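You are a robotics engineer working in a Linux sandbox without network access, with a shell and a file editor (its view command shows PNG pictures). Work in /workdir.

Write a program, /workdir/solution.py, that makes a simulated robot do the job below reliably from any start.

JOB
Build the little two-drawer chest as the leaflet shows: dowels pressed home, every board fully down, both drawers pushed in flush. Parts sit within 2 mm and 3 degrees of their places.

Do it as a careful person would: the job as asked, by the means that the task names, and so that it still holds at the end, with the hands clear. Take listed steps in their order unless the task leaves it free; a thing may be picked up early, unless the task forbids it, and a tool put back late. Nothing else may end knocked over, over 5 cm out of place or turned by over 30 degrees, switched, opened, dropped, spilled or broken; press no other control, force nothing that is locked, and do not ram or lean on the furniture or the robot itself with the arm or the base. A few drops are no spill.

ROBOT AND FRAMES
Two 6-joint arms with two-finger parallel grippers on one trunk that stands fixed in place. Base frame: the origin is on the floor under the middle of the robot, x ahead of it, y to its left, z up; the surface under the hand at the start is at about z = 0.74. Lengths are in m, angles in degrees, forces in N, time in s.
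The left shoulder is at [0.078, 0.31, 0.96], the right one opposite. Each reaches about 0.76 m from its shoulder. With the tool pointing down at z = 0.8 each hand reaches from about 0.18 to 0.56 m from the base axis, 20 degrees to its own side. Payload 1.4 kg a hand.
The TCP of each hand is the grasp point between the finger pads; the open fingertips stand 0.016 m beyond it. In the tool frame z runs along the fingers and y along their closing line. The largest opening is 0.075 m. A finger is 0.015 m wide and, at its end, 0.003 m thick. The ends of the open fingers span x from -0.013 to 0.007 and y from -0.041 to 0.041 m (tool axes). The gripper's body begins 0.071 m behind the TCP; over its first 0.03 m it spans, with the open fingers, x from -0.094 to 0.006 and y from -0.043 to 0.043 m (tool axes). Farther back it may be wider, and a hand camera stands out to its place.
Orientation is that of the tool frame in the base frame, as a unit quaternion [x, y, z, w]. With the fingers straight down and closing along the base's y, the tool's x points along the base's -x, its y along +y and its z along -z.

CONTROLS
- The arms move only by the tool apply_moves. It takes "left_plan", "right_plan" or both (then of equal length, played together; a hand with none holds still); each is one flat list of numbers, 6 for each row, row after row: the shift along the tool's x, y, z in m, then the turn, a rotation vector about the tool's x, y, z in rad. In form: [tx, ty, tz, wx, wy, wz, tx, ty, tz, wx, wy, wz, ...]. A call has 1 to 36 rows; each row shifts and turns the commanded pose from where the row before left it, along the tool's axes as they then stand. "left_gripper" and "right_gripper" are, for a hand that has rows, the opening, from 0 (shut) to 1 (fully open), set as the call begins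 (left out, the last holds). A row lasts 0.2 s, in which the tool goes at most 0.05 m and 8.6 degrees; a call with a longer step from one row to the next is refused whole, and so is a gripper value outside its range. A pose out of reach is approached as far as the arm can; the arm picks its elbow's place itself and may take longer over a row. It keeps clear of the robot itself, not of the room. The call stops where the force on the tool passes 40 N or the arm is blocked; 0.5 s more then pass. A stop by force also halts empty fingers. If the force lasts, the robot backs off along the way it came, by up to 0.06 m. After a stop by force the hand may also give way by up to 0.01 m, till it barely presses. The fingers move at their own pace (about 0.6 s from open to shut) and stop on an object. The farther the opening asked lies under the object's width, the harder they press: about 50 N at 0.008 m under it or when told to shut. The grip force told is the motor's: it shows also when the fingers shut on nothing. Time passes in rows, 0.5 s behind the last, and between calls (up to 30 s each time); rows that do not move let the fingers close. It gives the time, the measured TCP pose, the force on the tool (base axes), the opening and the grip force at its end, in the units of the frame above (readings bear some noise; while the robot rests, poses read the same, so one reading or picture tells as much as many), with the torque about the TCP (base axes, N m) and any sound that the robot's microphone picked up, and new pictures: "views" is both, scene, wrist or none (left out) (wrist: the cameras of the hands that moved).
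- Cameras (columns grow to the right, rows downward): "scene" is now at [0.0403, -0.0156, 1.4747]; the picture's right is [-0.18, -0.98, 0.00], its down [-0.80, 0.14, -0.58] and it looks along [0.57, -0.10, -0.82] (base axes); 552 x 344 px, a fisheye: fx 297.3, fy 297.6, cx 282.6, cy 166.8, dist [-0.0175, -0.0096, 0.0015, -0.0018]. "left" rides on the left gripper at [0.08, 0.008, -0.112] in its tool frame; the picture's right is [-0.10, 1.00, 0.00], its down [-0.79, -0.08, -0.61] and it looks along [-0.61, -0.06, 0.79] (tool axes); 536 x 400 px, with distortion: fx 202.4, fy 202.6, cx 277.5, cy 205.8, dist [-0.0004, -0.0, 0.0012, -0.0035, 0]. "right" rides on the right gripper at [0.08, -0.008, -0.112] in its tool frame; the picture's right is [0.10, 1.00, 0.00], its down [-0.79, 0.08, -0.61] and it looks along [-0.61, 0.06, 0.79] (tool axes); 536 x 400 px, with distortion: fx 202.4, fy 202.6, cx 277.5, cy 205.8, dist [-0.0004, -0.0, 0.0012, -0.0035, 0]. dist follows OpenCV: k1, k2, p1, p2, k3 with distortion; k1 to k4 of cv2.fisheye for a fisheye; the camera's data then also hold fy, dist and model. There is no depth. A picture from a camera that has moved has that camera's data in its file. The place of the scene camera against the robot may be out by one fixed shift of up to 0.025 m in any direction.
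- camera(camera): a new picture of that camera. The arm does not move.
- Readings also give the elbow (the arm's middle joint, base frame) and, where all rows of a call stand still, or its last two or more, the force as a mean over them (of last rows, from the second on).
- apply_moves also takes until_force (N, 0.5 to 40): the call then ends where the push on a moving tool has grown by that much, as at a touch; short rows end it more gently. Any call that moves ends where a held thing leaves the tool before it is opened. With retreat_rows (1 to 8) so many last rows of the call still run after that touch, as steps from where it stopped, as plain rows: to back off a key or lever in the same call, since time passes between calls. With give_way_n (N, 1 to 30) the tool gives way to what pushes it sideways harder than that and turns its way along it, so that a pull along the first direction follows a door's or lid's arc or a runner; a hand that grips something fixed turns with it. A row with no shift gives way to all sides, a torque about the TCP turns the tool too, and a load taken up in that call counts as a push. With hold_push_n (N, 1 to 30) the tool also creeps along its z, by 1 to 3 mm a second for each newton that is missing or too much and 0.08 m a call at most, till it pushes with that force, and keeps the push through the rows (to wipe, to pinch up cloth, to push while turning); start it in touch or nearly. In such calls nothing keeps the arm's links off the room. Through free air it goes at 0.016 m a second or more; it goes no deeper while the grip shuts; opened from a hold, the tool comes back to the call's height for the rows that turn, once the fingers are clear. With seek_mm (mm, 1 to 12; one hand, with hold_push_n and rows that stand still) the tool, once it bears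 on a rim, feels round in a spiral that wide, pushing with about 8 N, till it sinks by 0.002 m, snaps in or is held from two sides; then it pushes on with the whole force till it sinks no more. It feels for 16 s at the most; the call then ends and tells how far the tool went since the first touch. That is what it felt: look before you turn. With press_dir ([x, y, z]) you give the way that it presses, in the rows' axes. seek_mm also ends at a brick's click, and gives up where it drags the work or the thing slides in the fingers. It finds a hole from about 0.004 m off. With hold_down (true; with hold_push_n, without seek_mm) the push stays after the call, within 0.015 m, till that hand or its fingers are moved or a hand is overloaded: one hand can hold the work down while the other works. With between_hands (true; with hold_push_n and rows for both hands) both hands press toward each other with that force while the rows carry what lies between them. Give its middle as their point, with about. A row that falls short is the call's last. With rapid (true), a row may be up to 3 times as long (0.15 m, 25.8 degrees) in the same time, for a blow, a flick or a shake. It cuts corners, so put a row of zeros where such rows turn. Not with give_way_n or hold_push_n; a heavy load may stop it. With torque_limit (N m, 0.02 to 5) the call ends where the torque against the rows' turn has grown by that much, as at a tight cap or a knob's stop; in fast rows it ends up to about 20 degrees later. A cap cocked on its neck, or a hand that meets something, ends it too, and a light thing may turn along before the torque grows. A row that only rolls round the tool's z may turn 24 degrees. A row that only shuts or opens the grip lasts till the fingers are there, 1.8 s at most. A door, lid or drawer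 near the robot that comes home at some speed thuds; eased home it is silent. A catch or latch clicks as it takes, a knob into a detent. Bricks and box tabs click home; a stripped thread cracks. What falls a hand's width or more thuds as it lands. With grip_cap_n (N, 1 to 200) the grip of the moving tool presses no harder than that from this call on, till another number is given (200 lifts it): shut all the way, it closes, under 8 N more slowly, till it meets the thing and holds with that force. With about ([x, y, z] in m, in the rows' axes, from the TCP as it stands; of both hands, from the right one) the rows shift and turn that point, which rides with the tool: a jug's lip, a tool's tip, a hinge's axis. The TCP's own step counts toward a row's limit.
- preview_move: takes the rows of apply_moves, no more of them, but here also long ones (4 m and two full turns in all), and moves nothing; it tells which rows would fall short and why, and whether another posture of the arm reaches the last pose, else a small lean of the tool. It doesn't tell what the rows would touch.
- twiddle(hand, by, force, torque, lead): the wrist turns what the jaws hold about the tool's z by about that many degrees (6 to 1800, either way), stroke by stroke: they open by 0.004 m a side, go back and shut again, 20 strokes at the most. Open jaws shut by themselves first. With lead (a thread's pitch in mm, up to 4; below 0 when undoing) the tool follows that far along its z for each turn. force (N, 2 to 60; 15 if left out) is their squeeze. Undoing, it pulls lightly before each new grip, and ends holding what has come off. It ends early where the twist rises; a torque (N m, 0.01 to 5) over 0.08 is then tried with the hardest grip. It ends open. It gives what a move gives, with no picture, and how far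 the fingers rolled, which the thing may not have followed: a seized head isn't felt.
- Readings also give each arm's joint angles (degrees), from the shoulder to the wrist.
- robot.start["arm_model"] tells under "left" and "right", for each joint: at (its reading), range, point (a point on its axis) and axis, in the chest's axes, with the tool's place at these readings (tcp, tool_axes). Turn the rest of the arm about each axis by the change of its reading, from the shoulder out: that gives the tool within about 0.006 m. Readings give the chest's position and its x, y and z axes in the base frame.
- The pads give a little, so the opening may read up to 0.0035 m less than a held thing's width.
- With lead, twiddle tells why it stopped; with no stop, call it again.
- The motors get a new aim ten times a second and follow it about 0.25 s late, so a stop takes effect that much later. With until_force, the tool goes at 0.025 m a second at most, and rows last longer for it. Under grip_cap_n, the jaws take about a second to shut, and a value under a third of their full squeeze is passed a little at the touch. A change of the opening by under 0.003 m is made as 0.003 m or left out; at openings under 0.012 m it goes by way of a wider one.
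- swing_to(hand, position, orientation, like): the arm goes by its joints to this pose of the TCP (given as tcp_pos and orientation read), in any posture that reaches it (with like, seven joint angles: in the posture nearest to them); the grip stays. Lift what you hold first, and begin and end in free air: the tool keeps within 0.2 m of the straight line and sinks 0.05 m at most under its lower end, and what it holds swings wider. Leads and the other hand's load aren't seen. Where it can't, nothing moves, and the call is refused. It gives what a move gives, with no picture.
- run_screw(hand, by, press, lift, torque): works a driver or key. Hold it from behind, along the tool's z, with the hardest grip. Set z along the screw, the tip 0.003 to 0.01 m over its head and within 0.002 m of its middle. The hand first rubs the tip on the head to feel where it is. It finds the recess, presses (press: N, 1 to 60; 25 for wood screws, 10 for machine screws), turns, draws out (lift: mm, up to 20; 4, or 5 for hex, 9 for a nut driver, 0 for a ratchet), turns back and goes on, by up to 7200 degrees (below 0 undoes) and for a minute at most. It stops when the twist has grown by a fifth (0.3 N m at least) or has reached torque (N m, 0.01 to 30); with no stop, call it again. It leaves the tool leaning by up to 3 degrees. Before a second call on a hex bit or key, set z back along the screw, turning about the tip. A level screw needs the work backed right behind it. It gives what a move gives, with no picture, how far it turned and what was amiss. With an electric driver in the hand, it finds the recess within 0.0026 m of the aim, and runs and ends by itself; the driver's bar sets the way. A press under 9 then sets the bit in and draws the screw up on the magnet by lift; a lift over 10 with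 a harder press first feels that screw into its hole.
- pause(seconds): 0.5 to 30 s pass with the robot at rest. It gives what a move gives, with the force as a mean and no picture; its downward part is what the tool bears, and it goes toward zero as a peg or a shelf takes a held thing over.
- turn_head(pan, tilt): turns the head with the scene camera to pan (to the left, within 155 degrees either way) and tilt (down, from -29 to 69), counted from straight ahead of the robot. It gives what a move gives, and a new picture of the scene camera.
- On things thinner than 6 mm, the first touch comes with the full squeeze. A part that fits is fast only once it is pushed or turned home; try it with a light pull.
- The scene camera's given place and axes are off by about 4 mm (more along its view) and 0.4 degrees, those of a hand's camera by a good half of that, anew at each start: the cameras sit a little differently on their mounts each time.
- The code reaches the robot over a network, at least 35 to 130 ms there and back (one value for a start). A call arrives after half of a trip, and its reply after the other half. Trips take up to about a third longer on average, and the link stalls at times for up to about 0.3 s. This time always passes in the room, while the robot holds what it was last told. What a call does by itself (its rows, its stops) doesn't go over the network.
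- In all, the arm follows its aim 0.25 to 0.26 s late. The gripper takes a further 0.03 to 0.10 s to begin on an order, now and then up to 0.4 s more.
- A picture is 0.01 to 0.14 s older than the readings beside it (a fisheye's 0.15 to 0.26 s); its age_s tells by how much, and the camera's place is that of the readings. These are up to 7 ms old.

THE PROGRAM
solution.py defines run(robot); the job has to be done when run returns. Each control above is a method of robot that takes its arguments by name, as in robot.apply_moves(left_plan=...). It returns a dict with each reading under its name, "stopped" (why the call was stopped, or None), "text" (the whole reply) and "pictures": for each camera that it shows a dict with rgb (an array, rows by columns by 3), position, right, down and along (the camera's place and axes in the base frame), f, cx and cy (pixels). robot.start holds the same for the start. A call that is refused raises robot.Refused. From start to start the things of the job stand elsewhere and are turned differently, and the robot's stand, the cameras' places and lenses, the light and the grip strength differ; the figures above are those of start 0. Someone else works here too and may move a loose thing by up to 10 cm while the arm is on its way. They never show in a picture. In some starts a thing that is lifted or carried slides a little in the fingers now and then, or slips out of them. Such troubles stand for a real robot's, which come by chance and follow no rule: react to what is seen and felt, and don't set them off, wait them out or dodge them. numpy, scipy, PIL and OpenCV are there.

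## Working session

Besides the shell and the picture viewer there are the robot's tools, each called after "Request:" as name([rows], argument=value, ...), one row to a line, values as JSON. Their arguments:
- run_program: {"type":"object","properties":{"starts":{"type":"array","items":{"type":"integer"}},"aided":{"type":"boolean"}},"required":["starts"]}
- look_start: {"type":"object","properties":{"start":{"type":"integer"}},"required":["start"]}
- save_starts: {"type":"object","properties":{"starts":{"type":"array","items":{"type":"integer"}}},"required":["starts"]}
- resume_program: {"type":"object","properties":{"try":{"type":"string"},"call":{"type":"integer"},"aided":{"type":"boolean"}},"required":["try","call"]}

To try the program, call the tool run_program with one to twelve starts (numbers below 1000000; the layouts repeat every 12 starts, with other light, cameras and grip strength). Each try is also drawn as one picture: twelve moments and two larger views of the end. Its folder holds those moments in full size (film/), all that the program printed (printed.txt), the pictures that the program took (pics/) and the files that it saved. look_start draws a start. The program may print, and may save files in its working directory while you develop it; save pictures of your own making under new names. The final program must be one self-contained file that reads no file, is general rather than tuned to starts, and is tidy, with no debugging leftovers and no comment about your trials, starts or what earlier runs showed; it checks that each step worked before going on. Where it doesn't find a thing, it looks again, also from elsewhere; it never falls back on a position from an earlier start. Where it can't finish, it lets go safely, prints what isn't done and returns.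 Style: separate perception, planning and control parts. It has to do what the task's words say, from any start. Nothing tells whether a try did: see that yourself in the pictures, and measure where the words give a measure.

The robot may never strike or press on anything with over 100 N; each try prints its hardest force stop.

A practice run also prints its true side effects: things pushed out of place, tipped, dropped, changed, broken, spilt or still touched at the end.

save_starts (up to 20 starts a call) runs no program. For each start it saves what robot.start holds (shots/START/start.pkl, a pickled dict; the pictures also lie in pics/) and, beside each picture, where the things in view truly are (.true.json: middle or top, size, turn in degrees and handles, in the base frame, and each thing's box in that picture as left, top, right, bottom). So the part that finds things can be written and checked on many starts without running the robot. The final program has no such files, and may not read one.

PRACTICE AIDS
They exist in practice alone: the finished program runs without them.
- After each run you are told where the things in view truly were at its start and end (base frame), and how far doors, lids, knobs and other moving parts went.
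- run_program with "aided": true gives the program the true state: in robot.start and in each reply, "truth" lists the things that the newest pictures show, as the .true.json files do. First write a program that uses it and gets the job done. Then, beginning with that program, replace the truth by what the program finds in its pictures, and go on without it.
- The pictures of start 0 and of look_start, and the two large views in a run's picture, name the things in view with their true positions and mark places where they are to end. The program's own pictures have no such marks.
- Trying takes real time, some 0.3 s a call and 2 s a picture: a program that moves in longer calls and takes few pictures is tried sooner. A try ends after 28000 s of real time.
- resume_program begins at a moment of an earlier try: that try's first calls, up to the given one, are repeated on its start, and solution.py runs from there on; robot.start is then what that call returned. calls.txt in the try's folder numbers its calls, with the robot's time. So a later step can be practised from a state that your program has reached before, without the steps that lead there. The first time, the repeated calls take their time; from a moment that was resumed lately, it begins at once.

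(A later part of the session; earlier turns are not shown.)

```bash
cd /workdir; cat src/j_survey.py src/k_board.py src/l_dowels.py
```

```text
# ======================================================================================
# The job: finding the board and the loose parts
# ======================================================================================

BOARD_LEVEL = 0.749
DRAWER_AREA = (-0.185, 0.3, -0.37, 0.37)
DOWEL_AREA = (-0.2, 0.42, -0.42, 0.42)
RESTING = spread(2, 2, 0.3, 0.3, 0.3, 3)
# Tool places (x, y toward the hand's side, z) and attitudes (swing, tilt, roll) for the first pictures.
FIRST_VIEWS = [(-0.03, 0.1, 0.2, 0, 15, 0), (0, 0.06, 0.17, 0, 25, 50), (-0.02, 0.12, 0.16, 0, 20, -50),
               (-0.05, 0.08, 0.15, 30, 25, 0), (-0.03, 0.12, 0.16, -25, 25, 0)]


class Survey:
    """Finds out where the board, the hands and the loose parts are."""

    def __init__(self, rig):
        self.rig, self.world, self.cal, self.plan = rig, rig.world, rig.cal, rig.plan
        self.board_seen = None

    def begin(self):
        self.rig.follow({hand: np.linspace(self.rig.arms[hand].q, parked(hand), 8)[1:] for hand in HANDS}, 0.04)
        self.overview()
        for hand in HANDS:
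            self.calibrate(hand)

    def scene(self):
        """A scene picture that is fitted to the board, and the board's pose as this camera has it."""
        for pan, tilt in ((6, 55), (0, 50), (18, 58), (-10, 60)):
            picture = Picture(self.rig.call('turn_head', pan=pan, tilt=tilt)['pictures']['scene'])
            rough = find_board(picture, BOARD_LEVEL)
            if rough is not None:
                self.world.room = self.world.room or make_room(rough[0, 3])
                picture.pose, picture.cov = inverse(rough) @ picture.given, spread(15, 15, 15, 0.8, 0.8, 0.8)
                known = [part for part in self.world.parts() if part not in self.world.drawers or part.home]
                picture.blockers = [self.world.room]
                refine([picture], known, [], picture.blockers)
                if picture.sound:
                    board = picture.given @ inverse(picture.pose)
                    return picture, pose([*board[:2, 3], BOARD_LEVEL], rot_z(heading(board)))
        raise Trouble('the work board is not in sight')

    def overview(self):
        """Places the board and the loose drawers by the scene camera."""
        picture, board = self.scene()
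        if self.board_seen is None:
            self.cal.set_board(board, 15 * MM, 1.2 * DEG)
        self.board_seen = board
        self.world.drawers = [drawer for drawer in self.world.drawers if drawer.home or drawer.hand]
        self.add_drawers(picture)

    def shift_board(self, board, shift, turn):
        self.world.room.pose = inverse(board) @ self.cal.board() @ self.world.room.pose
        self.cal.set_board(board, shift, turn)
        self.rig.carry()

    def add_drawers(self, picture):
        masks = []
        for _ in range(4):
            picture.solids, picture.free = Solids(self.world.parts() + masks), None
            place = spot_drawer(picture, DRAWER_AREA) if len(self.world.drawers) < 2 else None
            if place is None:
                break
            drawer = make_drawer(place)
            drawer.doubt(spread(5, 5, 2, 1.5, 1.5, 4))
            (self.world.drawers if confirm(picture, drawer, self.world.parts()) else masks).append(drawer)
            drawer.cov = drawer.cov + spread(1.5, 1.5, 0.5, 0.5, 0.5, 1)

    def calibrate(self, hand):
        side = 1 if hand == 'left' else -1
        sound, offsets = 0, []
        for x, y, z, swing, tilt, roll in FIRST_VIEWS:
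            place = np.array([x, side * y, z])
            outward = unit((place - apply(inverse(self.cal.board()), SHOULDER[hand])) * [1, 1, 0])
            R = tool_axes(np.arctan2(outward[1], outward[0]) - side * swing * DEG, tilt * DEG, roll * DEG)
            tools = np.array([pose(place - back * outward, R) for back in np.arange(0, 0.25, 0.01)])
            reachable = joint_room(self.cal.joints(hand, tools)) > 3 * DEG
            if reachable.any():
                self.rig.travel(hand, tools[reachable.argmax()], FULL_OPENING)
                picture = self.rig.look(hand)[0][0]
                sound += picture.sound
                offsets.append(spot_fingers(picture, self.rig.arms[hand].width, self.cal.fingers[hand]))
        self.rig.park(hand)
        offsets = [offset for offset in offsets if offset is not None]
        if sound < 3 or not offsets:
            raise Trouble(f'the {hand} camera does not make out the board and the fingers')
        self.cal.fingers[hand] = self.cal.fingers[hand] @ step_pose(np.median(offsets, axis=0))

    def look_at(self, points, weights, hands=HANDS):
        """Takes the picture that shows most of some weighted points."""
        views = {hand: self.plan.view(hand, points, weights) for hand in hands}
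        hand = max(hands, key=lambda hand: views[hand][1])
        if views[hand][0] is None:
            raise Trouble('no hand can look there')
        if self.plan.near(hand, views[hand][0]):
            self.rig.park(other(hand))
        self.rig.travel(hand, views[hand][0])
        return self.rig.look(hand)

    def add_dowels(self, pictures, area):
        """Enters the dowels that some pictures show besides the known ones."""
        for place in spot_dowels(pictures, self.plan.things()[1:], area):
            dowel = make_dowel(place)
            dowel.doubt(spread(2, 2, 1, 3, 3, 8) if abs(place[2, 2]) < 0.5 else spread(1, 1, 3, 3, 3, 1))
            picture = max(pictures, key=lambda picture: sight(picture, place[None, :3, 3] + [0, 0, 0.003])[1][0])
            if confirm(picture, dowel, self.world.parts()):
                if Solids(self.world.parts()[1:]).distance(dowel.pose[:3, 3]) > 0.002:
                    self.world.dowels.append(dowel)

    def find_dowels(self, wanted, near=None, views=12):
        """Looks round, first near the holder or a given point, until so many loose dowels are known."""
        points = field(0.008, DOWEL_AREA).reshape(-1, 3)
        points[:, 2] = ground(self.plan.things()[1:], points) + 0.005
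        middle = np.c_[np.clip(points[:, 0], -0.12, 0.3), np.full(len(points), HOLDER_Y * MM)] if near is None else near[:2]
        weights = np.exp(-np.linalg.norm(points[:, :2] - middle, axis=1) / 0.05) * np.where(points[:, 2] > 0.03, 0.1, 1)
        pictures = []
        while len(self.world.loose_dowels()) < wanted and len(pictures) < views:
            some = self.plan.random.choice(len(points), 700, p=weights / weights.sum())
            pictures += self.look_at(points[some], np.ones(len(some)))[0]
            weights *= 1.02 - np.minimum(1, 1.5 * sight(pictures[-1], points)[1])
            if pictures[-1].sound:
                self.add_dowels(pictures[-1:], DOWEL_AREA)


# ======================================================================================
# The job: handling parts, and bringing the work within reach
# ======================================================================================

UP = np.array([0, 0, 1.0])
# What each hand takes hold of to slide the work board, and how wide that is.
HANDLES = {'right': (wall_grips((-105, HOLDER_Y, 11.3), (105, HOLDER_Y, 11.3), 0.008, 0.04, tilts=(0, 10, 20, 30)), 0.03),
           'left': (wall_grips((-75, BACK_Y, 16), (-74, BACK_Y, 16), 0.007, 0.024, tilts=(12, 16, 20)), 0.012)}


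class Bench:
    """Takes hold of parts and moves them about."""

    def __init__(self, survey):
        self.survey, self.rig, self.world, self.cal, self.plan = survey, survey.rig, survey.world, survey.cal, survey.plan

    def go(self, hand, tool, opening=None):
        """Takes a hand to a pose, with the other one out of its way."""
        if self.plan.near(hand, tool):
            self.rig.park(other(hand))
        self.rig.travel(hand, tool, opening)

    def line_up(self, hand, aim, gap, point=TIP_MIDDLE, way=UP, within=0.0008):
        """Brings a hand, under its camera's eye, to a gap short of the pose that the aim gives by the latest picture."""
        for _ in range(3):
            self.rig.settle(hand, shifted(aim(), gap * way), point, within, way=way)
            self.rig.look(hand)
            error = self.rig.error(hand, shifted(aim(), gap * way), point)
            if np.linalg.norm(error - 0.6 * (error @ way) * way) < 1.6 * within:
                break

    def grip(self, hand, *widths):
        """Shuts the fingers, and checks that they have stopped on something of one of these widths."""
        width = self.rig.set_fingers(hand, 0)
        if not any(-0.004 < width - wanted < 0.0025 for wanted in widths):
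            raise Trouble(f'the {hand} fingers have missed their hold')
        return width

    def take_handle(self, hand, moved):
        grips, width = HANDLES[hand]
        grips = copy.copy(grips)
        grips.merits = grips.merits / 3 + self.plan.ease(hand, moved @ grips.tools)
        for _ in range(3):
            choice = self.plan.choose(hand, grips, [np.eye(4)])
            if not choice:
                raise Trouble(f'the {hand} hand finds no hold on the work board')
            self.go(hand, raised(choice.tool, 0.05 if hand == 'right' else 0.075), choice.opening)
            self.survey.add_dowels(self.rig.look(hand)[0], DOWEL_AREA)
            if Space(self.plan.things()).leeway(choice.tool, choice.opening) > 0.002:
                break
        self.rig.settle(hand, raised(choice.tool, 0.05 if hand == 'right' else 0.075), within=0.002)
        self.line_up(hand, lambda: choice.tool, 0.014, within=0.0012)
        self.rig.glide(hand, choice.tool)
        self.grip(hand, width)
        return choice.opening

    def slide_board(self, goal):
        """Slides the work board with both hands to a pose in the base frame."""
        start = self.cal.board()
        moved = inverse(start) @ goal
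        openings = {hand: self.take_handle(hand, moved) for hand in HANDS}
        first = {hand: self.rig.tool(hand) for hand in HANDS}
        way = unit(moved[:3, 3])
        try:
            for stride in range(10):
                gaps = {hand: apply(moved, first[hand][:3, 3]) - self.rig.tool(hand)[:3, 3] for hand in HANDS}
                left_over = max(gap @ way for gap in gaps.values())
                if left_over < 0.005:
                    break
                rest = max(left_over - 0.05, 0)
                self.rig.follow({hand: self.rig.course(hand, shifted(moved @ first[hand], -rest * way), force=way * 4 * (stride == 0))
                                 for hand in HANDS}, 0.006)
        finally:
            self.rig.relax(*HANDS)
            before, after = (np.array([tools[hand][:3, 3] * [1, 1, 0] for hand in HANDS])
                             for tools in (first, {hand: self.rig.tool(hand) for hand in HANDS}))
            R = rot_z(np.diff([np.arctan2(*(ends[0] - ends[1])[1::-1]) for ends in (before, after)])[0])
            self.survey.shift_board(start @ pose(after.mean(axis=0) - R @ before.mean(axis=0), R), 4 * MM, 0.7 * DEG)
            self.world.dowels = [dowel for dowel in self.world.dowels if dowel.home]
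            for hand in HANDS:
                self.rig.release(hand, openings[hand])
            for hand in HANDS:
                self.rig.rise(hand, 0.09, 0.012)
            for hand in HANDS:
                self.rig.look(hand)


# ======================================================================================
# The job: the dowels
# ======================================================================================

DEEP, SHALLOW = 0.0155, 0.0105
DOWEL_SINKS = 0.011
IN_HAND = spread(1, 0.3, 1, 1.5, 4, 1)


def hole_mouth(hole):
    return np.array([*hole, PLINTH_TOP]) * MM


class Dowelling:
    """Picks up the dowels, stands them up by passing them from hand to hand, and presses them into the plinth."""

    def __init__(self, bench):
        self.bench, self.survey, self.rig, self.world, self.plan = bench, bench.survey, bench.rig, bench.world, bench.plan
        self.empty = list(HOLES)
        self.misses = []

    def ease_at(self, hand, hole):
        """How easily a hand presses a dowel into a hole, and how far it leans for that."""
        options = [(standing_grips(hole_mouth(hole) + [0, 0, 0.01], DEEP, [lean]), lean) for lean in (12, 18, 24)]
        return max((self.plan.ease(hand, grips.tools).max() - (lean - 12) / 5, lean * DEG) for grips, lean in options)

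    def holes_of(self, hand):
        """The empty holes that a hand serves about as well as the other one; those it serves far better come first."""
        lead = {hole: max(self.ease_at(hand, hole)[0], -20) - max(self.ease_at(other(hand), hole)[0], -20) for hole in self.empty}
        return sorted((hole for hole in self.empty if lead[hole] > -1), key=lambda hole: -lead[hole])

    def advance(self):
        """Does the next thing toward one more dowel in the plinth."""
        dowel = next((dowel for dowel in self.world.dowels if dowel.hand), None)
        if dowel is None:
            return self.pick()
        holes, overlap = self.holes_of(dowel.hand), self.overlap(dowel)
        if holes and dowel.grip[2, 2] > 0.8 and 0.0115 < overlap < 0.019:
            self.insert(dowel, holes[0])
        elif abs(dowel.grip[1, 2]) > 0.5 or overlap > 0.016 or not self.hand_over(dowel):
            self.lay_out(dowel)

    @staticmethod
    def overlap(dowel):
        """How much of a held dowel's length is not clear of the fingers, counted from its held end."""
        along = np.arange(-0.015, 0.0151, 0.0005)
        points = apply(dowel.grip, along[:, None] * UP) * [1, 0, 1]
        between = Solids([make_hand('', 0, np.eye(4))]).distance(points) < 0.0002
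        return along[between].max(initial=-0.015) + 0.015

    def way_to_take(self, hand, dowel, squeeze):
        if stands(dowel):
            grips = standing_grips(dowel.pose[:3, 3], *((DEEP, (12, 20, 28)) if self.holes_of(hand) else (SHALLOW, (36, 28))))
        elif squeeze:
            return self.plan.squeeze(hand, dowel)
        else:
            grips = free_end_grips(dowel.pose)
        return self.plan.choose(hand, grips, [np.eye(4)], [dowel])

    def choose_dowel(self):
        """The loose dowel that is best taken next, the way to take it, and whether that is a mere squeeze."""
        serves = {hand: bool(self.holes_of(hand)) for hand in HANDS}
        best = (-np.inf, None, Choice(), False)
        for squeeze in (False, True):
            for dowel, hand in itertools.product(self.world.loose_dowels(), HANDS):
                if squeeze and (best[0] > -3.5 or stands(dowel)):
                    continue
                choice = self.way_to_take(hand, dowel, squeeze)
                direct = serves[hand] if stands(dowel) else serves[other(hand)]
                missed = sum(np.linalg.norm(dowel.pose[:3, 3] - miss) < 0.015 for miss in self.misses)
                worth = choice.score - 2.5 * squeeze - 1.5 * (not direct and not squeeze) + 2 * stands(dowel) - 2 * missed
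                best = max(best, (worth, dowel, choice, squeeze), key=lambda option: option[0])
        return best[1:]

    def pick(self):
        if not self.world.loose_dowels():
            self.survey.find_dowels(len(self.empty))
        dowel, choice, squeeze = self.choose_dowel()
        if not choice:
            raise Trouble('no loose dowel can be taken')
        hand, planned = choice.hand, dowel.pose
        self.misses.append(planned[:3, 3])
        self.bench.go(hand, raised(choice.tool, 0.04), choice.opening)
        dowel.cov = dowel.cov + spread(1.5, 1.5, 1.5, 3, 3, 0) * (not stands(dowel))
        if dowel not in self.rig.look(hand)[1]:
            self.world.dowels.remove(dowel)
            self.survey.find_dowels(len(self.world.loose_dowels()) + 1, planned[:3, 3], 3)
            return
        if np.linalg.norm(step_between(planned, dowel.pose)[:5] * [1, 1, 1, 0.015, 0.015]) > 0.002:
            choice, planned = self.way_to_take(hand, dowel, squeeze), dowel.pose
            if not choice:
                return
            self.bench.go(hand, raised(choice.tool, 0.04), choice.opening)

        def aim():
            return shifted(choice.tool, (dowel.pose - planned)[:3, 3] * [1, 1, stands(dowel)])

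        self.bench.line_up(hand, aim, 0.019 if stands(dowel) else 0.011)
        self.rig.glide(hand, raised(aim(), 0 if stands(dowel) else -0.0015), 0.005)
        self.clamp(hand, dowel)
        self.rig.rise(hand, 0.04)
        self.check_hold(dowel)

    def clamp(self, hand, dowel):
        width, tool = self.bench.grip(hand, 0.008, 0.03), self.rig.tool(hand)
        grip = inverse(tool) @ dowel.pose
        if abs(grip[1, 2]) > 0.5:
            grip[:3, 2] = np.cross([0, 1, 0], tool[2, :3])
        dowel.hand, dowel.grip, dowel.cov = hand, clamped(grip, width > 0.02), IN_HAND
        self.rig.carry()

    def check_hold(self, dowel):
        """Measures how a dowel sits in the fingers."""
        dowel.cov = dowel.cov + IN_HAND
        self.rig.look(dowel.hand)
        if self.rig.arms[dowel.hand].width < 0.003:
            raise Trouble('the dowel has slipped from the fingers')

    def lay_out(self, dowel):
        """Lays a held dowel on the loose top, where there is room to take it by one end."""
        hand = dowel.hand
        picker = other(hand) if not self.holes_of(other(hand)) else hand
        axis = dowel.pose[:3, 2]
        level = rot_about(np.cross(axis, unit(axis * [1, 1, 0]))) @ dowel.pose[:3, :3]
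        places = [self.world.top.pose @ pose((x, y, 0.019), rot_z(turn) @ level) for x in (-0.02, 0.01)
                  for y in np.arange(-0.09, 0.1, 0.03) for turn in np.arange(0, 360, 15) * DEG]
        tools = np.array(places) @ inverse(dowel.grip)
        picks = np.array([free_end_grips(place).tools for place in places])
        sideways = np.array([abs(place[:3, 2] @ self.world.top.pose[:3, 1]) for place in places])
        scores = self.plan.ease(hand, tools) + self.plan.ease(picker, picks).max(axis=1) - 2 * sideways
        tools[:, 2, 3] += np.maximum(places[0][2, 3] - 0.004 - apply(tools, TIP_CORNERS)[..., 2].min(axis=1), 0)
        space, opening = Space(self.plan.things()), self.rig.arms[hand].width + 0.01
        scores += safety(space.leeway(raised(tools, 0.005), opening) - 0.003)
        i = scores.argmax()
        if scores[i] < -14:
            raise Trouble('there is no room to lay the dowel down')
        self.bench.go(hand, raised(tools[i], 0.03))
        self.rig.look(hand)
        self.rig.settle(hand, raised(tools[i], 0.008), within=0.002)
        self.rig.glide(hand, raised(tools[i], -0.001), 0.004)
        self.rig.release(hand, opening)
        dowel.pose = pose([*dowel.pose[:2, 3], places[i][2, 3]], places[i][:3, :3])
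        dowel.doubt(spread(3, 3, 0.4, 1, 1, 8))
        self.rig.rise(hand, 0.035)
        self.rig.look(hand)

    def hand_over(self, dowel):
        giver, taker = dowel.hand, other(dowel.hand)
        holes = self.holes_of(taker)
        leans, overlap = ([self.ease_at(taker, holes[0])[1]], DEEP) if holes else ([50 * DEG, 75 * DEG], SHALLOW)
        meeting = self.plan.meeting(dowel, leans, overlap)
        if meeting is None:
            return False
        giving, taking, lean = meeting
        self.bench.go(giver, giving)
        self.check_hold(dowel)
        self.rig.travel(taker, shifted(taking, 0.05 * dowel.pose[:3, 2]), 0.02)
        wanted = axial_grip(lean, min(overlap, 0.028 - self.overlap(dowel)))

        def aim():
            options = spun(dowel.pose @ FLIP, 360) @ inverse(wanted)
            return options[np.argmax(np.sum(options[:, :3, :3] * taking[:3, :3], axis=(1, 2)))]

        for gap in (0.032, overlap + 0.004, overlap + 0.004):
            self.rig.look(*HANDS)
            self.rig.settle(taker, shifted(aim(), gap * dowel.pose[:3, 2]), way=dowel.pose[:3, 2])
        self.rig.glide(taker, aim(), 0.005)
        self.rig.settle(taker, aim(), within=0.0012, tries=2, way=np.zeros(3))
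        self.rig.look(*HANDS)
        self.clamp(taker, dowel)
        self.rig.set_fingers(giver, 0.02)
        self.rig.glide(giver, self.rig.tool(giver) @ pose((0, 0, -0.04)))
        self.rig.look(*HANDS)
        self.rig.park(giver)
        self.check_hold(dowel)
        return True

    def insert(self, dowel, hole):
        hand, mouth = dowel.hand, hole_mouth(hole)
        grips = Grips(0.01, [(tool, 0) for tool in spun(pose(mouth + DOWEL_END) @ FLIP, 48) @ inverse(dowel.grip)])
        grips.merits = -np.abs(self.plan.cal.joints(hand, grips.tools)[:, 4]) * 6
        choice = self.plan.choose(hand, grips, [np.eye(4)])
        if not choice:
            raise Trouble(f'the {hand} hand does not reach the hole')
        self.bench.go(hand, raised(choice.tool, 0.025))
        self.check_hold(dowel)
        foot = apply(dowel.grip, DOWEL_END)
        self.bench.line_up(hand, lambda: plumb(choice.tool, dowel.grip, mouth), 0.004, foot)
        snapped = self.rig.press(hand, 22, seek_mm=6)
        if not snapped and apply(dowel.pose, DOWEL_END)[2] > mouth[2] - 0.005:
            self.rig.rise(hand, 0.012)
            raise Trouble('the dowel has not found its hole')
        self.rig.relax(hand)
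        self.rig.release(hand, 0.02)
        self.empty.remove(hole)
        dowel.home, dowel.pose = True, pose(mouth + DOWEL_END - DOWEL_SINKS * UP)
        dowel.cov = spread(0.3, 0.3, 0.3 if snapped else 2, 0.5, 0.5, 0.5)
        self.rig.rise(hand, 0.035)
        self.rig.look(hand)
```

```bash
cd /workdir; cat src/d_vision.py src/e_calibration.py; cat dev/probe.py dev/dbg.py
```

```text
# ======================================================================================
# Perception: pictures, outlines of the parts in them, and fits of poses to the outlines
# ======================================================================================

# Usual log brightness and log red/blue ratio of each material; unknown for OTHER.
TINT = np.array([[np.nan, np.nan], [0, 0.05], [-0.8, -0.45], [-0.4, 0.6], [-0.4, 0.3],
                 [-1.6, 0.05], [-1.2, 0.65], [-0.15, 0.0]])
BOX_EDGES = [(axis, a, b) for axis in range(3) for a in (0, 1) for b in (0, 1)]


class Picture:
    """One picture, its lens, and the camera's pose in the board frame."""

    def __init__(self, data, hand=None):
        self.hand = hand
        self.rgb = data['rgb'].astype(np.float32)
        self.size = np.array(self.rgb.shape[1::-1])
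        self.focal = np.array([data['f'], data.get('fy', data['f'])])
        self.centre = np.array([data['cx'], data['cy']])
        self.dist = np.r_[data.get('dist', ()), np.zeros(5)][:5]
        self.fisheye = data.get('model') == 'fisheye'
        u, _, v = np.linalg.svd(np.array([data['right'], data['down'], data['along']]).T)
        self.given = pose(data['position'], u @ v)
        self.pose = self.given
        self.cov = self.solids = self.free = self.outline = self.counts = None
        self.blockers, self.sound = [], False

    def bend(self, xy):
        r2 = np.sum(xy * xy, axis=-1, keepdims=True)
        if self.fisheye:
            r = np.sqrt(r2) + 1e-12
            angle = np.arctan(r)
            return xy * angle * np.polyval(np.r_[self.dist[3::-1], 1], angle ** 2) / r
        k1, k2, p1, p2, k3 = self.dist
        p = np.array([p2, p1])
        return xy * (1 + r2 * (k1 + r2 * (k2 + r2 * k3)) + 2 * (xy @ p)[..., None]) + p * r2

    def project(self, points):
        """Pixels and depths of points of the board frame."""
        local = (points - self.pose[:3, 3]) @ self.pose[:3, :3]
        depth = local[..., 2]
        xy = np.clip(local[..., :2] / np.maximum(depth, 1e-4)[..., None], -8, 8)
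        return self.bend(xy) * self.focal + self.centre, depth

    def rays(self, pixels):
        """Directions through pixels, scaled to unit depth."""
        bent = (np.asarray(pixels, float) - self.centre) / self.focal
        if self.fisheye:
            r = np.linalg.norm(bent, axis=-1, keepdims=True) + 1e-12
            angle = r
            for _ in range(4):
                angle = r / np.polyval(np.r_[self.dist[3::-1], 1], angle ** 2)
            xy = bent * np.tan(np.minimum(angle, 1.5)) / r
        else:
            xy = bent
            for _ in range(3):
                xy = xy + bent - self.bend(xy)
        return np.concatenate([xy, np.ones_like(xy[..., :1])], axis=-1) @ self.pose[:3, :3].T

    def on_level(self, pixels, z):
        rays = self.rays(pixels)
        return self.pose[:3, 3] + rays * ((z - self.pose[2, 3]) / rays[..., 2:])

    def inside(self, pixels, margin=2):
        return np.all((pixels > margin) & (pixels < self.size - 1 - margin), axis=-1)

    def sample(self, pixels, image=None):
        image = self.rgb if image is None else image
        flat = pixels.reshape(-1, pixels.shape[-2], 2).astype(np.float32)
        values = cv2.remap(image, flat, None, cv2.INTER_LINEAR, borderMode=cv2.BORDER_REPLICATE)
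        return values.reshape(pixels.shape[:-1] + image.shape[2:])


class Solids:
    """The boxes of some parts as they stand, for rays and distances."""

    def __init__(self, parts, bulk=True):
        rows = [(part, lo, hi, colour) for part in parts for lo, hi, colour in part.boxes + part.bulk * bulk]
        self.parts = [row[0] for row in rows]
        self.axes = np.array([part.pose[:3, :3] for part in self.parts]).reshape(-1, 3, 3)
        self.middle = np.array([apply(part.pose, (lo + hi) / 2) for part, lo, hi, _ in rows]).reshape(-1, 3)
        self.half = np.array([(hi - lo) / 2 for _, lo, hi, _ in rows]).reshape(-1, 3)
        self.colour = np.array([row[3] for row in rows] + [OTHER])

    def cast(self, origin, rays):
        """For each ray the depth of the first hit, the box (-1 for none) and its face."""
        shape = rays.shape[:-1]
        rays = rays.reshape(-1, 3).astype(np.float32)
        start = np.einsum('bji,bj->bi', self.axes, origin - self.middle)
        enters, leave = [], np.inf
        for axis in range(3):
            slope = 1 / (rays @ self.axes[:, :, axis].T.astype(np.float32) + np.float32(1e-9))
            middle = -start[:, axis].astype(np.float32) * slope
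            reach = self.half[:, axis].astype(np.float32) * np.abs(slope)
            enters.append(middle - reach)
            leave = np.minimum(leave, middle + reach)
        enter = np.maximum(np.maximum(enters[0], enters[1]), enters[2])
        enter[(enter > leave) | (enter < 0.002)] = np.inf
        box = enter.argmin(axis=1)
        row = np.arange(len(box))
        depth = enter[row, box]
        face = np.argmax([e[row, box] for e in enters], axis=0)
        none = np.isinf(depth)
        return depth.reshape(shape), np.where(none, -1, box).reshape(shape), np.where(none, 0, face).reshape(shape)

    def distance(self, points, far=0.04, steep=1.0):
        """Signed distance of each point from the nearest box, up to a limit; heights count steep times."""
        flat = points.reshape(-1, 3).astype(np.float32)
        order = np.argsort(flat[:, 1])
        x, y, z = ordered = np.ascontiguousarray(flat[order].T)
        least = np.full(len(flat), far, np.float32)
        reach = np.einsum('bij,bj->bi', np.abs(self.axes), self.half) + far
        low, high = self.middle - reach, self.middle + reach
        for b in np.flatnonzero(np.all((high > ordered.min(axis=1)) & (low < ordered.max(axis=1)), axis=1)):
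            i, j = np.searchsorted(y, np.float32([low[b, 1], high[b, 1]]))
            near = i + np.flatnonzero((z[i:j] < high[b, 2]) & (x[i:j] > low[b, 0]) & (x[i:j] < high[b, 0]))
            beyond = np.abs(self.axes[b].T @ (ordered[:, near] - self.middle[b][:, None])) - self.half[b][:, None]
            beyond[np.abs(self.axes[b, 2]).argmax()] *= steep
            outside = np.sqrt(np.square(np.maximum(beyond, 0)).sum(axis=0))
            least[near] = np.minimum(least[near], outside + np.minimum(beyond.max(axis=0), 0))
        result = np.empty_like(least)
        result[order] = least
        return result.reshape(points.shape[:-1])


def box_pieces(picture, part):
    """Short pieces (from, to) of the box edges of a part that face the camera."""
    eye = apply(inverse(part.pose), picture.pose[:3, 3])
    lines = []
    for lo, hi, _ in part.boxes:
        ends = (lo, hi)
        facing = (eye < lo, eye > hi)
        for axis, a, b in BOX_EDGES:
            i, j = (axis + 1) % 3, (axis + 2) % 3
            if facing[a][i] or facing[b][j]:
                line = np.array([lo, hi])
                line[:, i], line[:, j] = ends[a][i], ends[b][j]
                lines.append(line)
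    if not lines:
        return np.zeros((0, 2, 3))
    lines = apply(part.pose, np.array(lines))
    share = np.linspace(0, 1, 41)
    pixels, depth = picture.project(lines[:, :1] + share[:, None] * (lines[:, 1:] - lines[:, :1]))
    seen = picture.inside(pixels, -10) & (depth > 0.02)
    lengths = np.linalg.norm(np.diff(pixels, axis=1), axis=2) * (seen[:, 1:] & seen[:, :-1])
    pieces = [np.zeros((0, 2, 3))]
    for line, run in zip(lines, np.c_[np.zeros(len(lines)), np.cumsum(lengths, axis=1)]):
        if run[-1] > 7:
            cuts = np.interp(np.linspace(1.5, run[-1] - 1.5, int(run[-1] / 16) + 2), run, share)
            points = line[0] + cuts[:, None] * (line[1] - line[0])
            pieces.append(np.stack([points[:-1], points[1:]], axis=1))
    return np.concatenate(pieces)


def round_pieces(picture, points):
    """Short pieces of the outline of a convex round piece, with its inside on their left."""
    pixels, depth = picture.project(points)
    if depth.min() < 0.02 or not picture.inside(pixels).any():
        return np.zeros((0, 2, 3))
    hull = cv2.convexHull(pixels.astype(np.float32), clockwise=True, returnPoints=False)[:, 0]
    hull = np.r_[hull, hull[0]]
    run = np.r_[0, np.cumsum(np.linalg.norm(np.diff(pixels[hull], axis=0), axis=1))]
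    if run[-1] < 11:
        return np.zeros((0, 2, 3))
    middles = np.linspace(0, run[-1], max(6, int(run[-1] / 4)), endpoint=False)
    at = (middles[:, None] + [-0.8, 0.8]) % run[-1]
    return np.stack([np.interp(at, run, points[hull, axis]) for axis in range(3)], axis=-1)


class Outline:
    """The pieces of outline that a picture should show, and the edges found near each."""

    def __init__(self, picture, parts, solids, reach):
        pieces, owner, colour = [np.zeros((0, 2, 3))], [], []
        for index, part in enumerate(parts):
            if part.edges:
                groups = [(round_pieces(picture, apply(part.pose, points)), c) for points, c in part.rounds]
                for found, c in groups + [(box_pieces(picture, part), -1)]:
                    pieces.append(found)
                    owner += [index] * len(found)
                    colour += [c] * len(found)
        pieces, owner, colour = np.concatenate(pieces), np.array(owner, int), np.array(colour, int)
        pixels, depth = picture.project(pieces)
        along = unit(pixels[:, 1] - pixels[:, 0] + 1e-9)
        normal = np.c_[-along[:, 1], along[:, 0]]
        across = pixels[:, :, None] + np.array([-2.6, -0.8, 0.8, 2.6])[:, None] * normal[:, None, None]
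        hit, box, face = solids.cast(picture.pose[:3, 3], picture.rays(across))
        label, seen = box * 3 + face, solids.colour[box]
        is_round = colour >= 0
        hidden = hit < (depth * 0.96 - 0.002)[:, :, None]
        grazing = picture.focal[0] * 0.06
        near = np.abs(hit - depth[:, :, None]) < depth[:, :, None] / grazing
        index_of = {id(part): index for index, part in enumerate(parts)}
        own = np.array([index_of.get(id(part), -1) for part in solids.parts] + [-1])[box] == owner[:, None, None]
        step = (label[:, :, 1] != label[:, :, 2]) & np.any((own & near)[:, :, 1:3], axis=2)
        flush = (face[:, :, 1] == face[:, :, 2]) & (seen[:, :, 1] == seen[:, :, 2]) & np.all(near[:, :, 1:3], axis=2)
        step &= ~(flush & np.all(own[:, :, 1:3], axis=2))
        contrast = seen[:, :, 1] != seen[:, :, 2]
        alone = (label[:, :, 0] == label[:, :, 1]) & (label[:, :, 2] == label[:, :, 3])
        plain = (seen[:, :, 0] == seen[:, :, 1]) & (seen[:, :, 2] == seen[:, :, 3])
        good_box = np.all(step & (alone | (contrast & plain)), axis=1) & np.all(seen[:, 0] == seen[:, 1], axis=1)
        covered = hit < (depth - 0.0006 - depth / picture.focal[0])[:, :, None]
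        sunk = np.any(covered[:, :, 1], axis=1) & (colour != BLACK)
        good_round = ~sunk & ~np.any(hidden[:, :, :2] | (hidden & ~own)[:, :, 2:], axis=(1, 2))
        keep = np.where(is_round, good_round, good_box) & np.all(picture.inside(pixels, 4), axis=1)
        sides = np.c_[np.where(is_round, colour, seen[:, 0, 1]), seen[:, 0, 2]]

        self.picture, self.owner, self.sides = picture, owner[keep], sides[keep]
        self.pixels, self.normal, self.points = pixels[keep], normal[keep], pieces[keep].mean(axis=1)
        self.noise = np.where(is_round, 0.5, np.where(np.all(alone & contrast, axis=1), 0.3, 0.55))[keep]
        moved = picture.project(self.points[:, None] + np.vstack([np.zeros(3), 1e-4 * np.eye(3)]))[0]
        self.slope = np.einsum('nij,nj->ni', moved[:, 1:] - moved[:, :1], self.normal) / 1e-4
        self.offsets, self.weights = self.search(reach) if keep.any() else (np.zeros((0, 3)), np.zeros((0, 3)))

    def search(self, reach):
        """The three likeliest edges across each piece: their offsets in pixels and their weights."""
        steps = np.arange(-reach - 2, reach + 2.1, 0.5)
        share = np.linspace(0, 1, 7)[:, None]
        line = self.pixels[:, :1] + share * (self.pixels[:, 1:] - self.pixels[:, :1])
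        profile = self.picture.sample(line[:, :, None] + steps[:, None] * self.normal[:, None, None]).mean(axis=1)
        change = profile[:, 3:] + profile[:, 2:-1] - profile[:, 1:-2] - profile[:, :-3]
        strength = np.sqrt(np.square(change).mean(axis=2)) / 2
        before, middle, after = strength[:, :-2], strength[:, 1:-1], strength[:, 2:]
        fine = 0.25 * (after - before) / np.maximum(2 * middle - before - after, 1e-3)
        offsets = (steps[2:-3] + 0.25) + np.clip(fine, -0.25, 0.25)
        logs = np.log(profile + 12)
        jump = logs[:, :-5] - logs[:, 5:]
        light, tint = jump.mean(axis=2), jump[..., 0] - jump[..., 2]
        expected = TINT[self.sides[:, 0]] - TINT[self.sides[:, 1]]
        misfit = np.square((light - expected[:, :1]) / 0.6) + np.square((tint - 0.8 * expected[:, 1:]) / 0.28)
        match = np.where(np.isnan(misfit), 0.4, 0.04 + np.exp(-0.5 * np.nan_to_num(misfit)))
        weights = np.where((middle >= before) & (middle > after), match * middle ** 2 / (middle ** 2 + 36), 0)
        best = np.argsort(-weights * (1 - 0.3 * np.abs(offsets) / reach), axis=1)[:, :4]
        return np.take_along_axis(offsets, best, 1), np.take_along_axis(weights, best, 1)

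    def jacobian(self, T):
        """Pixels that each piece moves for a step of a frame T that carries it."""
        return np.c_[self.slope @ T[:3, :3], np.cross(self.points - T[:3, 3], self.slope) @ T[:3, :3]]


def agreement(offsets, weights, moved, width):
    """Weight of each found edge when the pieces have moved so far."""
    return weights * np.exp(-0.5 * np.square((offsets - moved[..., None]) / width))


def solve_offsets(J, offsets, weights, noise, mean, cov, widths, starts):
    """The robust step that lays the pieces on their edges, and its information matrix."""
    prior = np.linalg.inv(cov)
    trials = [np.zeros(len(mean))]
    if starts:
        draws = np.random.default_rng(0).standard_normal((starts, len(mean))) @ np.linalg.cholesky(cov).T + mean
        scores = agreement(offsets, weights, draws @ J.T, widths[0]).max(axis=2).sum(axis=1)
        trials += list(draws[np.argsort(-scores)[:5]])
    best = None
    rows = np.arange(len(J))
    for step in trials:
        for width in widths:
            for _ in range(2):
                support = agreement(offsets, weights, J @ step, width)
                choice = support.argmax(axis=1)
                trust = support[rows, choice] / (support.sum(axis=1) + 0.12)
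                scale = trust / (noise ** 2 + max(width - 0.7, 0) ** 2)
                information = J.T @ (J * scale[:, None])
                step = np.linalg.solve(information + prior, J.T @ (scale * offsets[rows, choice]) + prior @ mean)
        score = 3 * trust.sum() - 0.5 * (step - mean) @ prior @ (step - mean)
        if best is None or score > best[0]:
            best = score, step, information, trust
    return best[1:]


def fit(pictures, parts, free=(), blockers=()):
    """Adjusts the pictures' cameras and the free parts to the edges; all need a covariance.

    A held part rides on the camera of its hand.  Returns for each part the number of pieces
    of outline that were looked for and the number found.
    """
    blocks = list(pictures) + list(free)
    cameras = {picture.hand: picture for picture in pictures}
    carrier = {id(part): cameras.get(part.hand) if part.hand else None for part in list(parts) + list(blockers)}
    size = 6 * len(blocks)
    cov = np.zeros((size, size))
    for i, block in enumerate(blocks):
        cov[6 * i:6 * i + 6, 6 * i:6 * i + 6] = block.cov
    total = np.zeros(size)
    reach = None
    for round_number in range(4):
        solids = Solids(list(parts) + list(blockers), bulk=False)
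        outlines = [Outline(picture, parts, solids, reach or 4) for picture in pictures]
        J = np.zeros((sum(len(o.owner) for o in outlines), size))
        first = 0
        for outline in outlines:
            rows = slice(first, first + len(outline.owner))
            first = rows.stop
            for i, block in enumerate(blocks):
                rides = np.array([part is block or carrier[id(part)] is block for part in parts], float)
                sign = rides[outline.owner] - (block is outline.picture)
                J[rows, 6 * i:6 * i + 6] = sign[:, None] * outline.jacobian(block.pose)
        owner = np.concatenate([o.owner for o in outlines])
        if len(J) == 0:
            trust, information = np.zeros(0), 0
            break
        if reach is None:
            doubts = np.sqrt(np.sum(J @ cov * J, axis=1))
            doubt = max(np.percentile(doubts[owner == i], 80) for i in np.unique(owner))
            reach = int(np.clip(2.5 * doubt + 2, 4, 36))
            for outline in outlines:
                if reach > 4 and len(outline.owner):
                    outline.offsets, outline.weights = outline.search(reach)
        offsets, weights, noise = (np.concatenate([getattr(o, key) for o in outlines])
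                                   for key in ('offsets', 'weights', 'noise'))
        widths = np.geomspace(np.clip(reach / 4, 1.2, 4), 0.7, 3 if reach <= 4 else 5)
        starts = 0 if reach <= 5 else min(25 * reach, 600)
        step, information, trust = solve_offsets(J, offsets, weights, noise, -total, cov, widths, starts)
        total += step
        for i, block in enumerate(blocks):
            before, block.pose = block.pose, block.pose @ step_pose(step[6 * i:6 * i + 6])
            for part in list(parts) + list(blockers):
                if carrier[id(part)] is block:
                    part.pose = block.pose @ inverse(before) @ part.pose
        moved = np.abs(J @ step).max()
        if moved < 0.7 and reach <= 6:
            break
        reach = 4 if moved < 8 else 6
    after = np.linalg.inv(information + np.linalg.inv(cov))
    for i, block in enumerate(blocks):
        block.cov = after[6 * i:6 * i + 6, 6 * i:6 * i + 6]
    first = 0
    for outline in outlines:
        outline.trust = trust[first:first + len(outline.owner)]
        outline.picture.outline = outline
        first += len(outline.owner)
    return {part: (int(np.sum(owner == i)), int(np.sum(trust[owner == i] > 0.4))) for i, part in enumerate(parts)}


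def refine(pictures, parts, free, blockers):
    """Fits, but keeps only what the edges bear out.  Returns the parts that were found."""
    before = {part: (part.pose, part.cov) for part in free}
    for part in free:
        part.cov = part.cov + spread(0.1, 0.1, 0.1, 0.05, 0.05, 0.05)
    counts = fit(pictures, parts, free, blockers)
    seen = [part for part, (looked, found) in counts.items() if found >= max(6, 0.5 * looked)]
    for picture in pictures:
        picture.sound = np.sum(picture.outline.trust > 0.4) >= max(6, 0.5 * len(picture.outline.trust))
        picture.counts = counts
    for part in free:
        if part not in seen:
            part.pose, part.cov = before[part]
    return seen


class Calibration:
    """Learns from the pictures where the hands truly are for given joint readings.

    A Kalman filter holds the board's pose in the base frame and, for each arm, a shift and a
    tilt of its base, joint offsets, sag, play, the camera's seat and a slowly changing rest.
    """

    BOARD = 4
    ARM = 35
    REST = np.r_[[0.15 * DEG] * 6, [0.4 * MM] * 3]
    PRIOR = np.r_[[12 * MM] * 3, [0.4 * DEG] * 2, np.array([1, 2, 2, 3, 2.5, 3.5]) * DEG, [0.7 * DEG] * 3,
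                  [0.06 * DEG] * 6, [1.5 * MM] * 3, [0.2 * DEG] * 3, REST]
    PLAY = np.array([-0.03, -0.09, 0, -0.05, -0.1, -0.13]) * DEG
    NOISE = spread(0.15, 0.15, 0.15, 0.05, 0.05, 0.05)

    def __init__(self, seats):
        self.seat = seats
        self.fingers = {hand: inverse(seats[hand]) for hand in HANDS}
        self.state = np.zeros(self.BOARD + 2 * self.ARM)
        self.cov = np.diag(np.square(np.r_[np.zeros(self.BOARD), self.PRIOR, self.PRIOR]))

    def span(self, hand):
        first = self.BOARD + self.ARM * HANDS.index(hand)
        return slice(first, first + self.ARM)

    def board(self, state=None):
        """The board's pose in the base frame."""
        state = self.state if state is None else state
        return pose(state[:3], rot_z(state[3]))

    def set_board(self, T, shift, turn):
        self.state[:self.BOARD] = *T[:3, 3], heading(T)
        self.doubt_board(shift, turn, lift=shift / 2)

    def doubt_board(self, shift, turn, lift=0.0):
        self.cov[:self.BOARD, :self.BOARD] += np.diag(np.square([shift, shift, lift, turn]))

    def terms(self, hand, state):
        """Board frame from the arm's own frame, and the camera's seat on the tool."""
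        a = state[self.span(hand)]
        base = pose(SHOULDER[hand] + a[:3] + a[32:], rot_about([a[3], a[4], 0])) @ pose(-SHOULDER[hand])
        return inverse(self.board(state)) @ base, self.seat[hand] @ step_pose(a[20:26])

    def offsets(self, hand, q, sense, state):
        a = state[self.span(hand)]
        upper, fore, tool = np.sin([q[..., 1], q[..., 1] + q[..., 2] - FOREARM_BEND, q[..., 1:4].sum(axis=-1)])
        sag = np.stack([0 * upper, a[11] * (upper + fore), a[12] * fore, a[13] * tool, 0 * upper, 0 * upper], axis=-1)
        return a[5:11] + sag + (self.PLAY + a[14:20]) * sense + a[26:32]

    def camera(self, hand, q, sense, state=None):
        state = self.state if state is None else state
        frame, seat = self.terms(hand, state)
        true = q + self.offsets(hand, q, sense, state)
        return frame @ (forward(true, hand) if true.ndim == 1 else np.array([forward(t, hand) for t in true])) @ seat

    def tool(self, hand, q, sense=0.0):
        """True pose of the fingers in the board frame, at one or many sets of readings."""
        return self.camera(hand, q, sense) @ self.fingers[hand]

    def joints(self, hand, tools, sense=0.0):
        """The readings at which the fingers are at one or many poses of the board frame."""
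        frame, seat = self.terms(hand, self.state)
        true = backward(inverse(frame) @ tools @ inverse(seat @ self.fingers[hand]), hand)
        return true - self.offsets(hand, true - self.state[self.span(hand)][5:11], sense, self.state)

    def travelled(self, hand, angle):
        """The unexplained rest of the error fades and is renewed as the joints travel."""
        rest = np.arange(len(self.state))[self.span(hand)][26:]
        keep = np.exp(-0.04 - angle / (25 * DEG))
        self.state[rest] *= keep
        self.cov[rest] *= keep
        self.cov[:, rest] *= keep
        self.cov[rest, rest] += (1 - keep ** 2) * self.REST ** 2

    def expect(self, hand, q, sense):
        """The camera's pose, its covariance, and how it depends on the state."""
        T = self.camera(hand, q, sense)
        H = np.zeros((6, len(self.state)))
        back = inverse(T)
        for i in np.r_[:self.BOARD, self.span(hand)]:
            state = self.state.copy()
            state[i] += 1e-6
            D = back @ self.camera(hand, q, sense, state)
            H[:, i] = np.array([D[0, 3], D[1, 3], D[2, 3], D[2, 1], D[0, 2], D[1, 0]]) / 1e-6
        return T, H @ self.cov @ H.T + self.NOISE, H

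    def learn(self, hand, q, sense, picture):
        """Takes in a camera pose that was fitted with the expected one as its prior."""
        T, S, H = self.expect(hand, q, sense)
        gain = self.cov @ H.T @ np.linalg.inv(S)
        self.state += gain @ step_between(T, picture.pose)
        self.state += gain @ step_between(self.camera(hand, q, sense), picture.pose) * (np.trace(S[3:, 3:]) > DEG ** 2)
        values, vectors = np.linalg.eigh(S - picture.cov)
        self.cov -= gain @ (vectors * np.maximum(values, 0)) @ vectors.T @ gain.T
        self.cov = (self.cov + self.cov.T) / 2
import types,traceback
def register():
    m=types.ModuleType(Part.__module__); m.__dict__.update(globals()); sys.modules[Part.__module__]=m
def strip(r):
    o=dict(r); o.pop('text',None)
    if 'pictures' in o: o['pictures']={c:{k:v for k,v in p.items() if k!='rgb'} for c,p in o['pictures'].items()}
    return o
LOGF=None
def say(*a):
    global LOGF
    LOGF=LOGF or open('log.txt','a'); print(f'[{P.n} {P.t:.0f}s]',*a,file=LOGF,flush=True)
class Probe:
    def __init__(s,robot): s.robot=robot; s.start=robot.start; s.Refused=robot.Refused; s.n=0; s.t=0; s.log=[('start',{},strip(s.start))]; s.truth={}; s.note(s.start); s.looks=0
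    def note(s,r):
        s.t=r.get('t',s.t)
        if 'truth' in r: s.truth=r['truth']
    def __getattr__(s,name):
        if name.startswith('__'): raise AttributeError(name)
        def f(**k):
            s.n+=1; r=getattr(s.robot,name)(**k); s.log.append((name,k,strip(r))); s.note(r)
            odd={a:b for a,b in r.items() if a=='heard' or ' hand' in a or 'went since' in a or (a=='stopped' and b)}
            if odd: say('  !',odd)
            return r
        return f
class Pk(pickle.Pickler):
    def persistent_id(s,o): return 'robot' if isinstance(o,Probe) else None
class Un(pickle.Unpickler):
    def persistent_id(s,o): return None
    def persistent_load(s,i): return P
def keep(job,name):
    register(); f=open(name+'.ck','wb'); Pk(f).dump((job,P.n)); f.close(); say('checkpoint',name)
def load(name):
    register(); job,P.n=Un(open('/workdir/runs/'+name+'.ck','rb')).load(); return job
def mm(v): return (np.asarray(v)*1e3).round(1).tolist()
def true_board():
    tb=[t for t in P.truth if 'plinth' in t['name']]
    if tb: P.B=pose([tb[0]['centre'][0],tb[0]['centre'][1],0.749],rot_z((tb[0]['yaw']+90)*DEG))@pose([-0.085,0,0])
    return P.__dict__.get('B')
def true_of(part):
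    B=true_board(); key=part.name.split()[-1]; ts=[t for t in P.truth if key in t['name']]
    if B is None or not ts: return None,
    cs=[apply(inverse(B),t['centre']) for t in ts]; i=int(np.argmin([np.linalg.norm(c-part.pose[:3,3]) for c in cs]))
    return mm(cs[i]),round(ts[i]['yaw']-heading(B)/DEG+90,1),ts[i]['tilt']
def wrap(cls,name,after=None,before=None):
    f=getattr(cls,name)
    def g(self,*a,**k):
        if before: before(self,*a,**k)
        r=f(self,*a,**k)
        if after: after(self,r,*a,**k)
        return r
    setattr(cls,name,g)
def after_look(rig,r,*hands):
    os.makedirs('ov',exist_ok=True)
    for p in r[0]:
        cv2.imwrite(f'ov/{P.n:04d}_{p.hand[0]}.jpg',overlay(p,2,txt=f'{P.n} {p.hand}'),[1,88])
    c=r[0][0].counts; tr=[(int((p.outline.trust>0.4).sum()),len(p.outline.trust)) for p in r[0]]
    say('look',''.join(h[0] for h in hands),tr,'unseen',[(p.name,c[p]) for p in c if c[p][0]>=10 and p not in r[1]],*[('held',c[p],mm(p.grip[:3,3]),p.grip[:3,2].round(2).tolist()) for p in c if p.hand])
def after_settle(rig,r,hand,goal,point=TIP_MIDDLE,*a,**k): say('settle',hand[0],mm(apply(rig.tool(hand),point)-apply(goal,point)))
def trouble_init(self,*a): Exception.__init__(self,*a); say('TROUBLE',*a)
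def instrument(robot):
    global P
    P=Probe(robot); wrap(Rig,'look',after_look); wrap(Rig,'settle',after_settle); Trouble.__init__=trouble_init
    return P
def finish():
    pickle.dump(P.log,open('log.pkl','wb')); print('calls',P.n,'t',P.t,'cpu',round(time.process_time()))
import pickle,sys,os,glob,time
np.set_printoptions(precision=4, suppress=True, linewidth=200)
def overlay(pic,sc=2,crop=None,txt=''):
    im=cv2.resize(np.clip(pic.rgb,0,255).astype(np.uint8)[...,::-1],None,fx=sc,fy=sc,interpolation=cv2.INTER_CUBIC)
    o=getattr(pic,'outline',None)
    if o is not None:
        for px,t in zip(o.pixels,o.trust):
            a,b=((px+0.5)*sc-0.5)*16; cv2.line(im,tuple(a.astype(int)),tuple(b.astype(int)),(0,255,0) if t>0.4 else (0,0,255),1,cv2.LINE_AA,4)
    if pic.hand: im=im[::-1,::-1].copy()
    if crop: x,y,w,h=[int(c*sc) for c in crop]; im=im[y:y+h,x:x+w].copy()
    cv2.putText(im,txt,(5,15),0,0.5,(0,255,255),1)
    return im
def montage(ims,cols,out='/tmp/a.png'):
    H=max(i.shape[0] for i in ims);W=max(i.shape[1] for i in ims)
    ims=[cv2.copyMakeBorder(i,0,H-i.shape[0],0,W-i.shape[1],0) for i in ims]
    while len(ims)%cols: ims.append(np.zeros_like(ims[0]))
    cv2.imwrite(out,np.vstack([np.hstack(ims[r:r+cols]) for r in range(0,len(ims),cols)]))
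def truth_board(L):
    tb=[t for e in L for t in e[2].get('truth',[]) if 'plinth' in t['name']][0]
    return pose([tb['centre'][0],tb['centre'][1],0.749],rot_z((tb['yaw']+90)*DEG))@pose([-0.085,0,0])
def load_log(run):
    L=pickle.load(open(f'runs/{run}/log.pkl','rb'))
    for c in ('left','right','scene'):
        files=sorted(glob.glob(f'runs/{run}/pics/*_{c}.png'),key=lambda f:int(os.path.basename(f).split('_')[0])); ps=[e[2]['pictures'][c] for e in L if c in e[2].get('pictures',{})]
        for p,f in zip(ps,files if len(files)==len(ps) else files[len(files)-len(ps):]): p['file']=f
    return L
def with_rgb(run,i,r):
    r=dict(r); r['pictures']={c:dict(p,rgb=cv2.imread(p['file'])[...,::-1]) for c,p in r.get('pictures',{}).items()}; return r
class Replay:
    def __init__(s,run): s.run=run; s.L=load_log(run); s.i=0; s.start=with_rgb(run,0,s.L[0][2])
    def __getattr__(s,name):
        def f(**k):
            s.i+=1; assert s.L[s.i][0]==name,(s.i,name,s.L[s.i][0]); return with_rgb(s.run,s.i,s.L[s.i][2])
        return f
```

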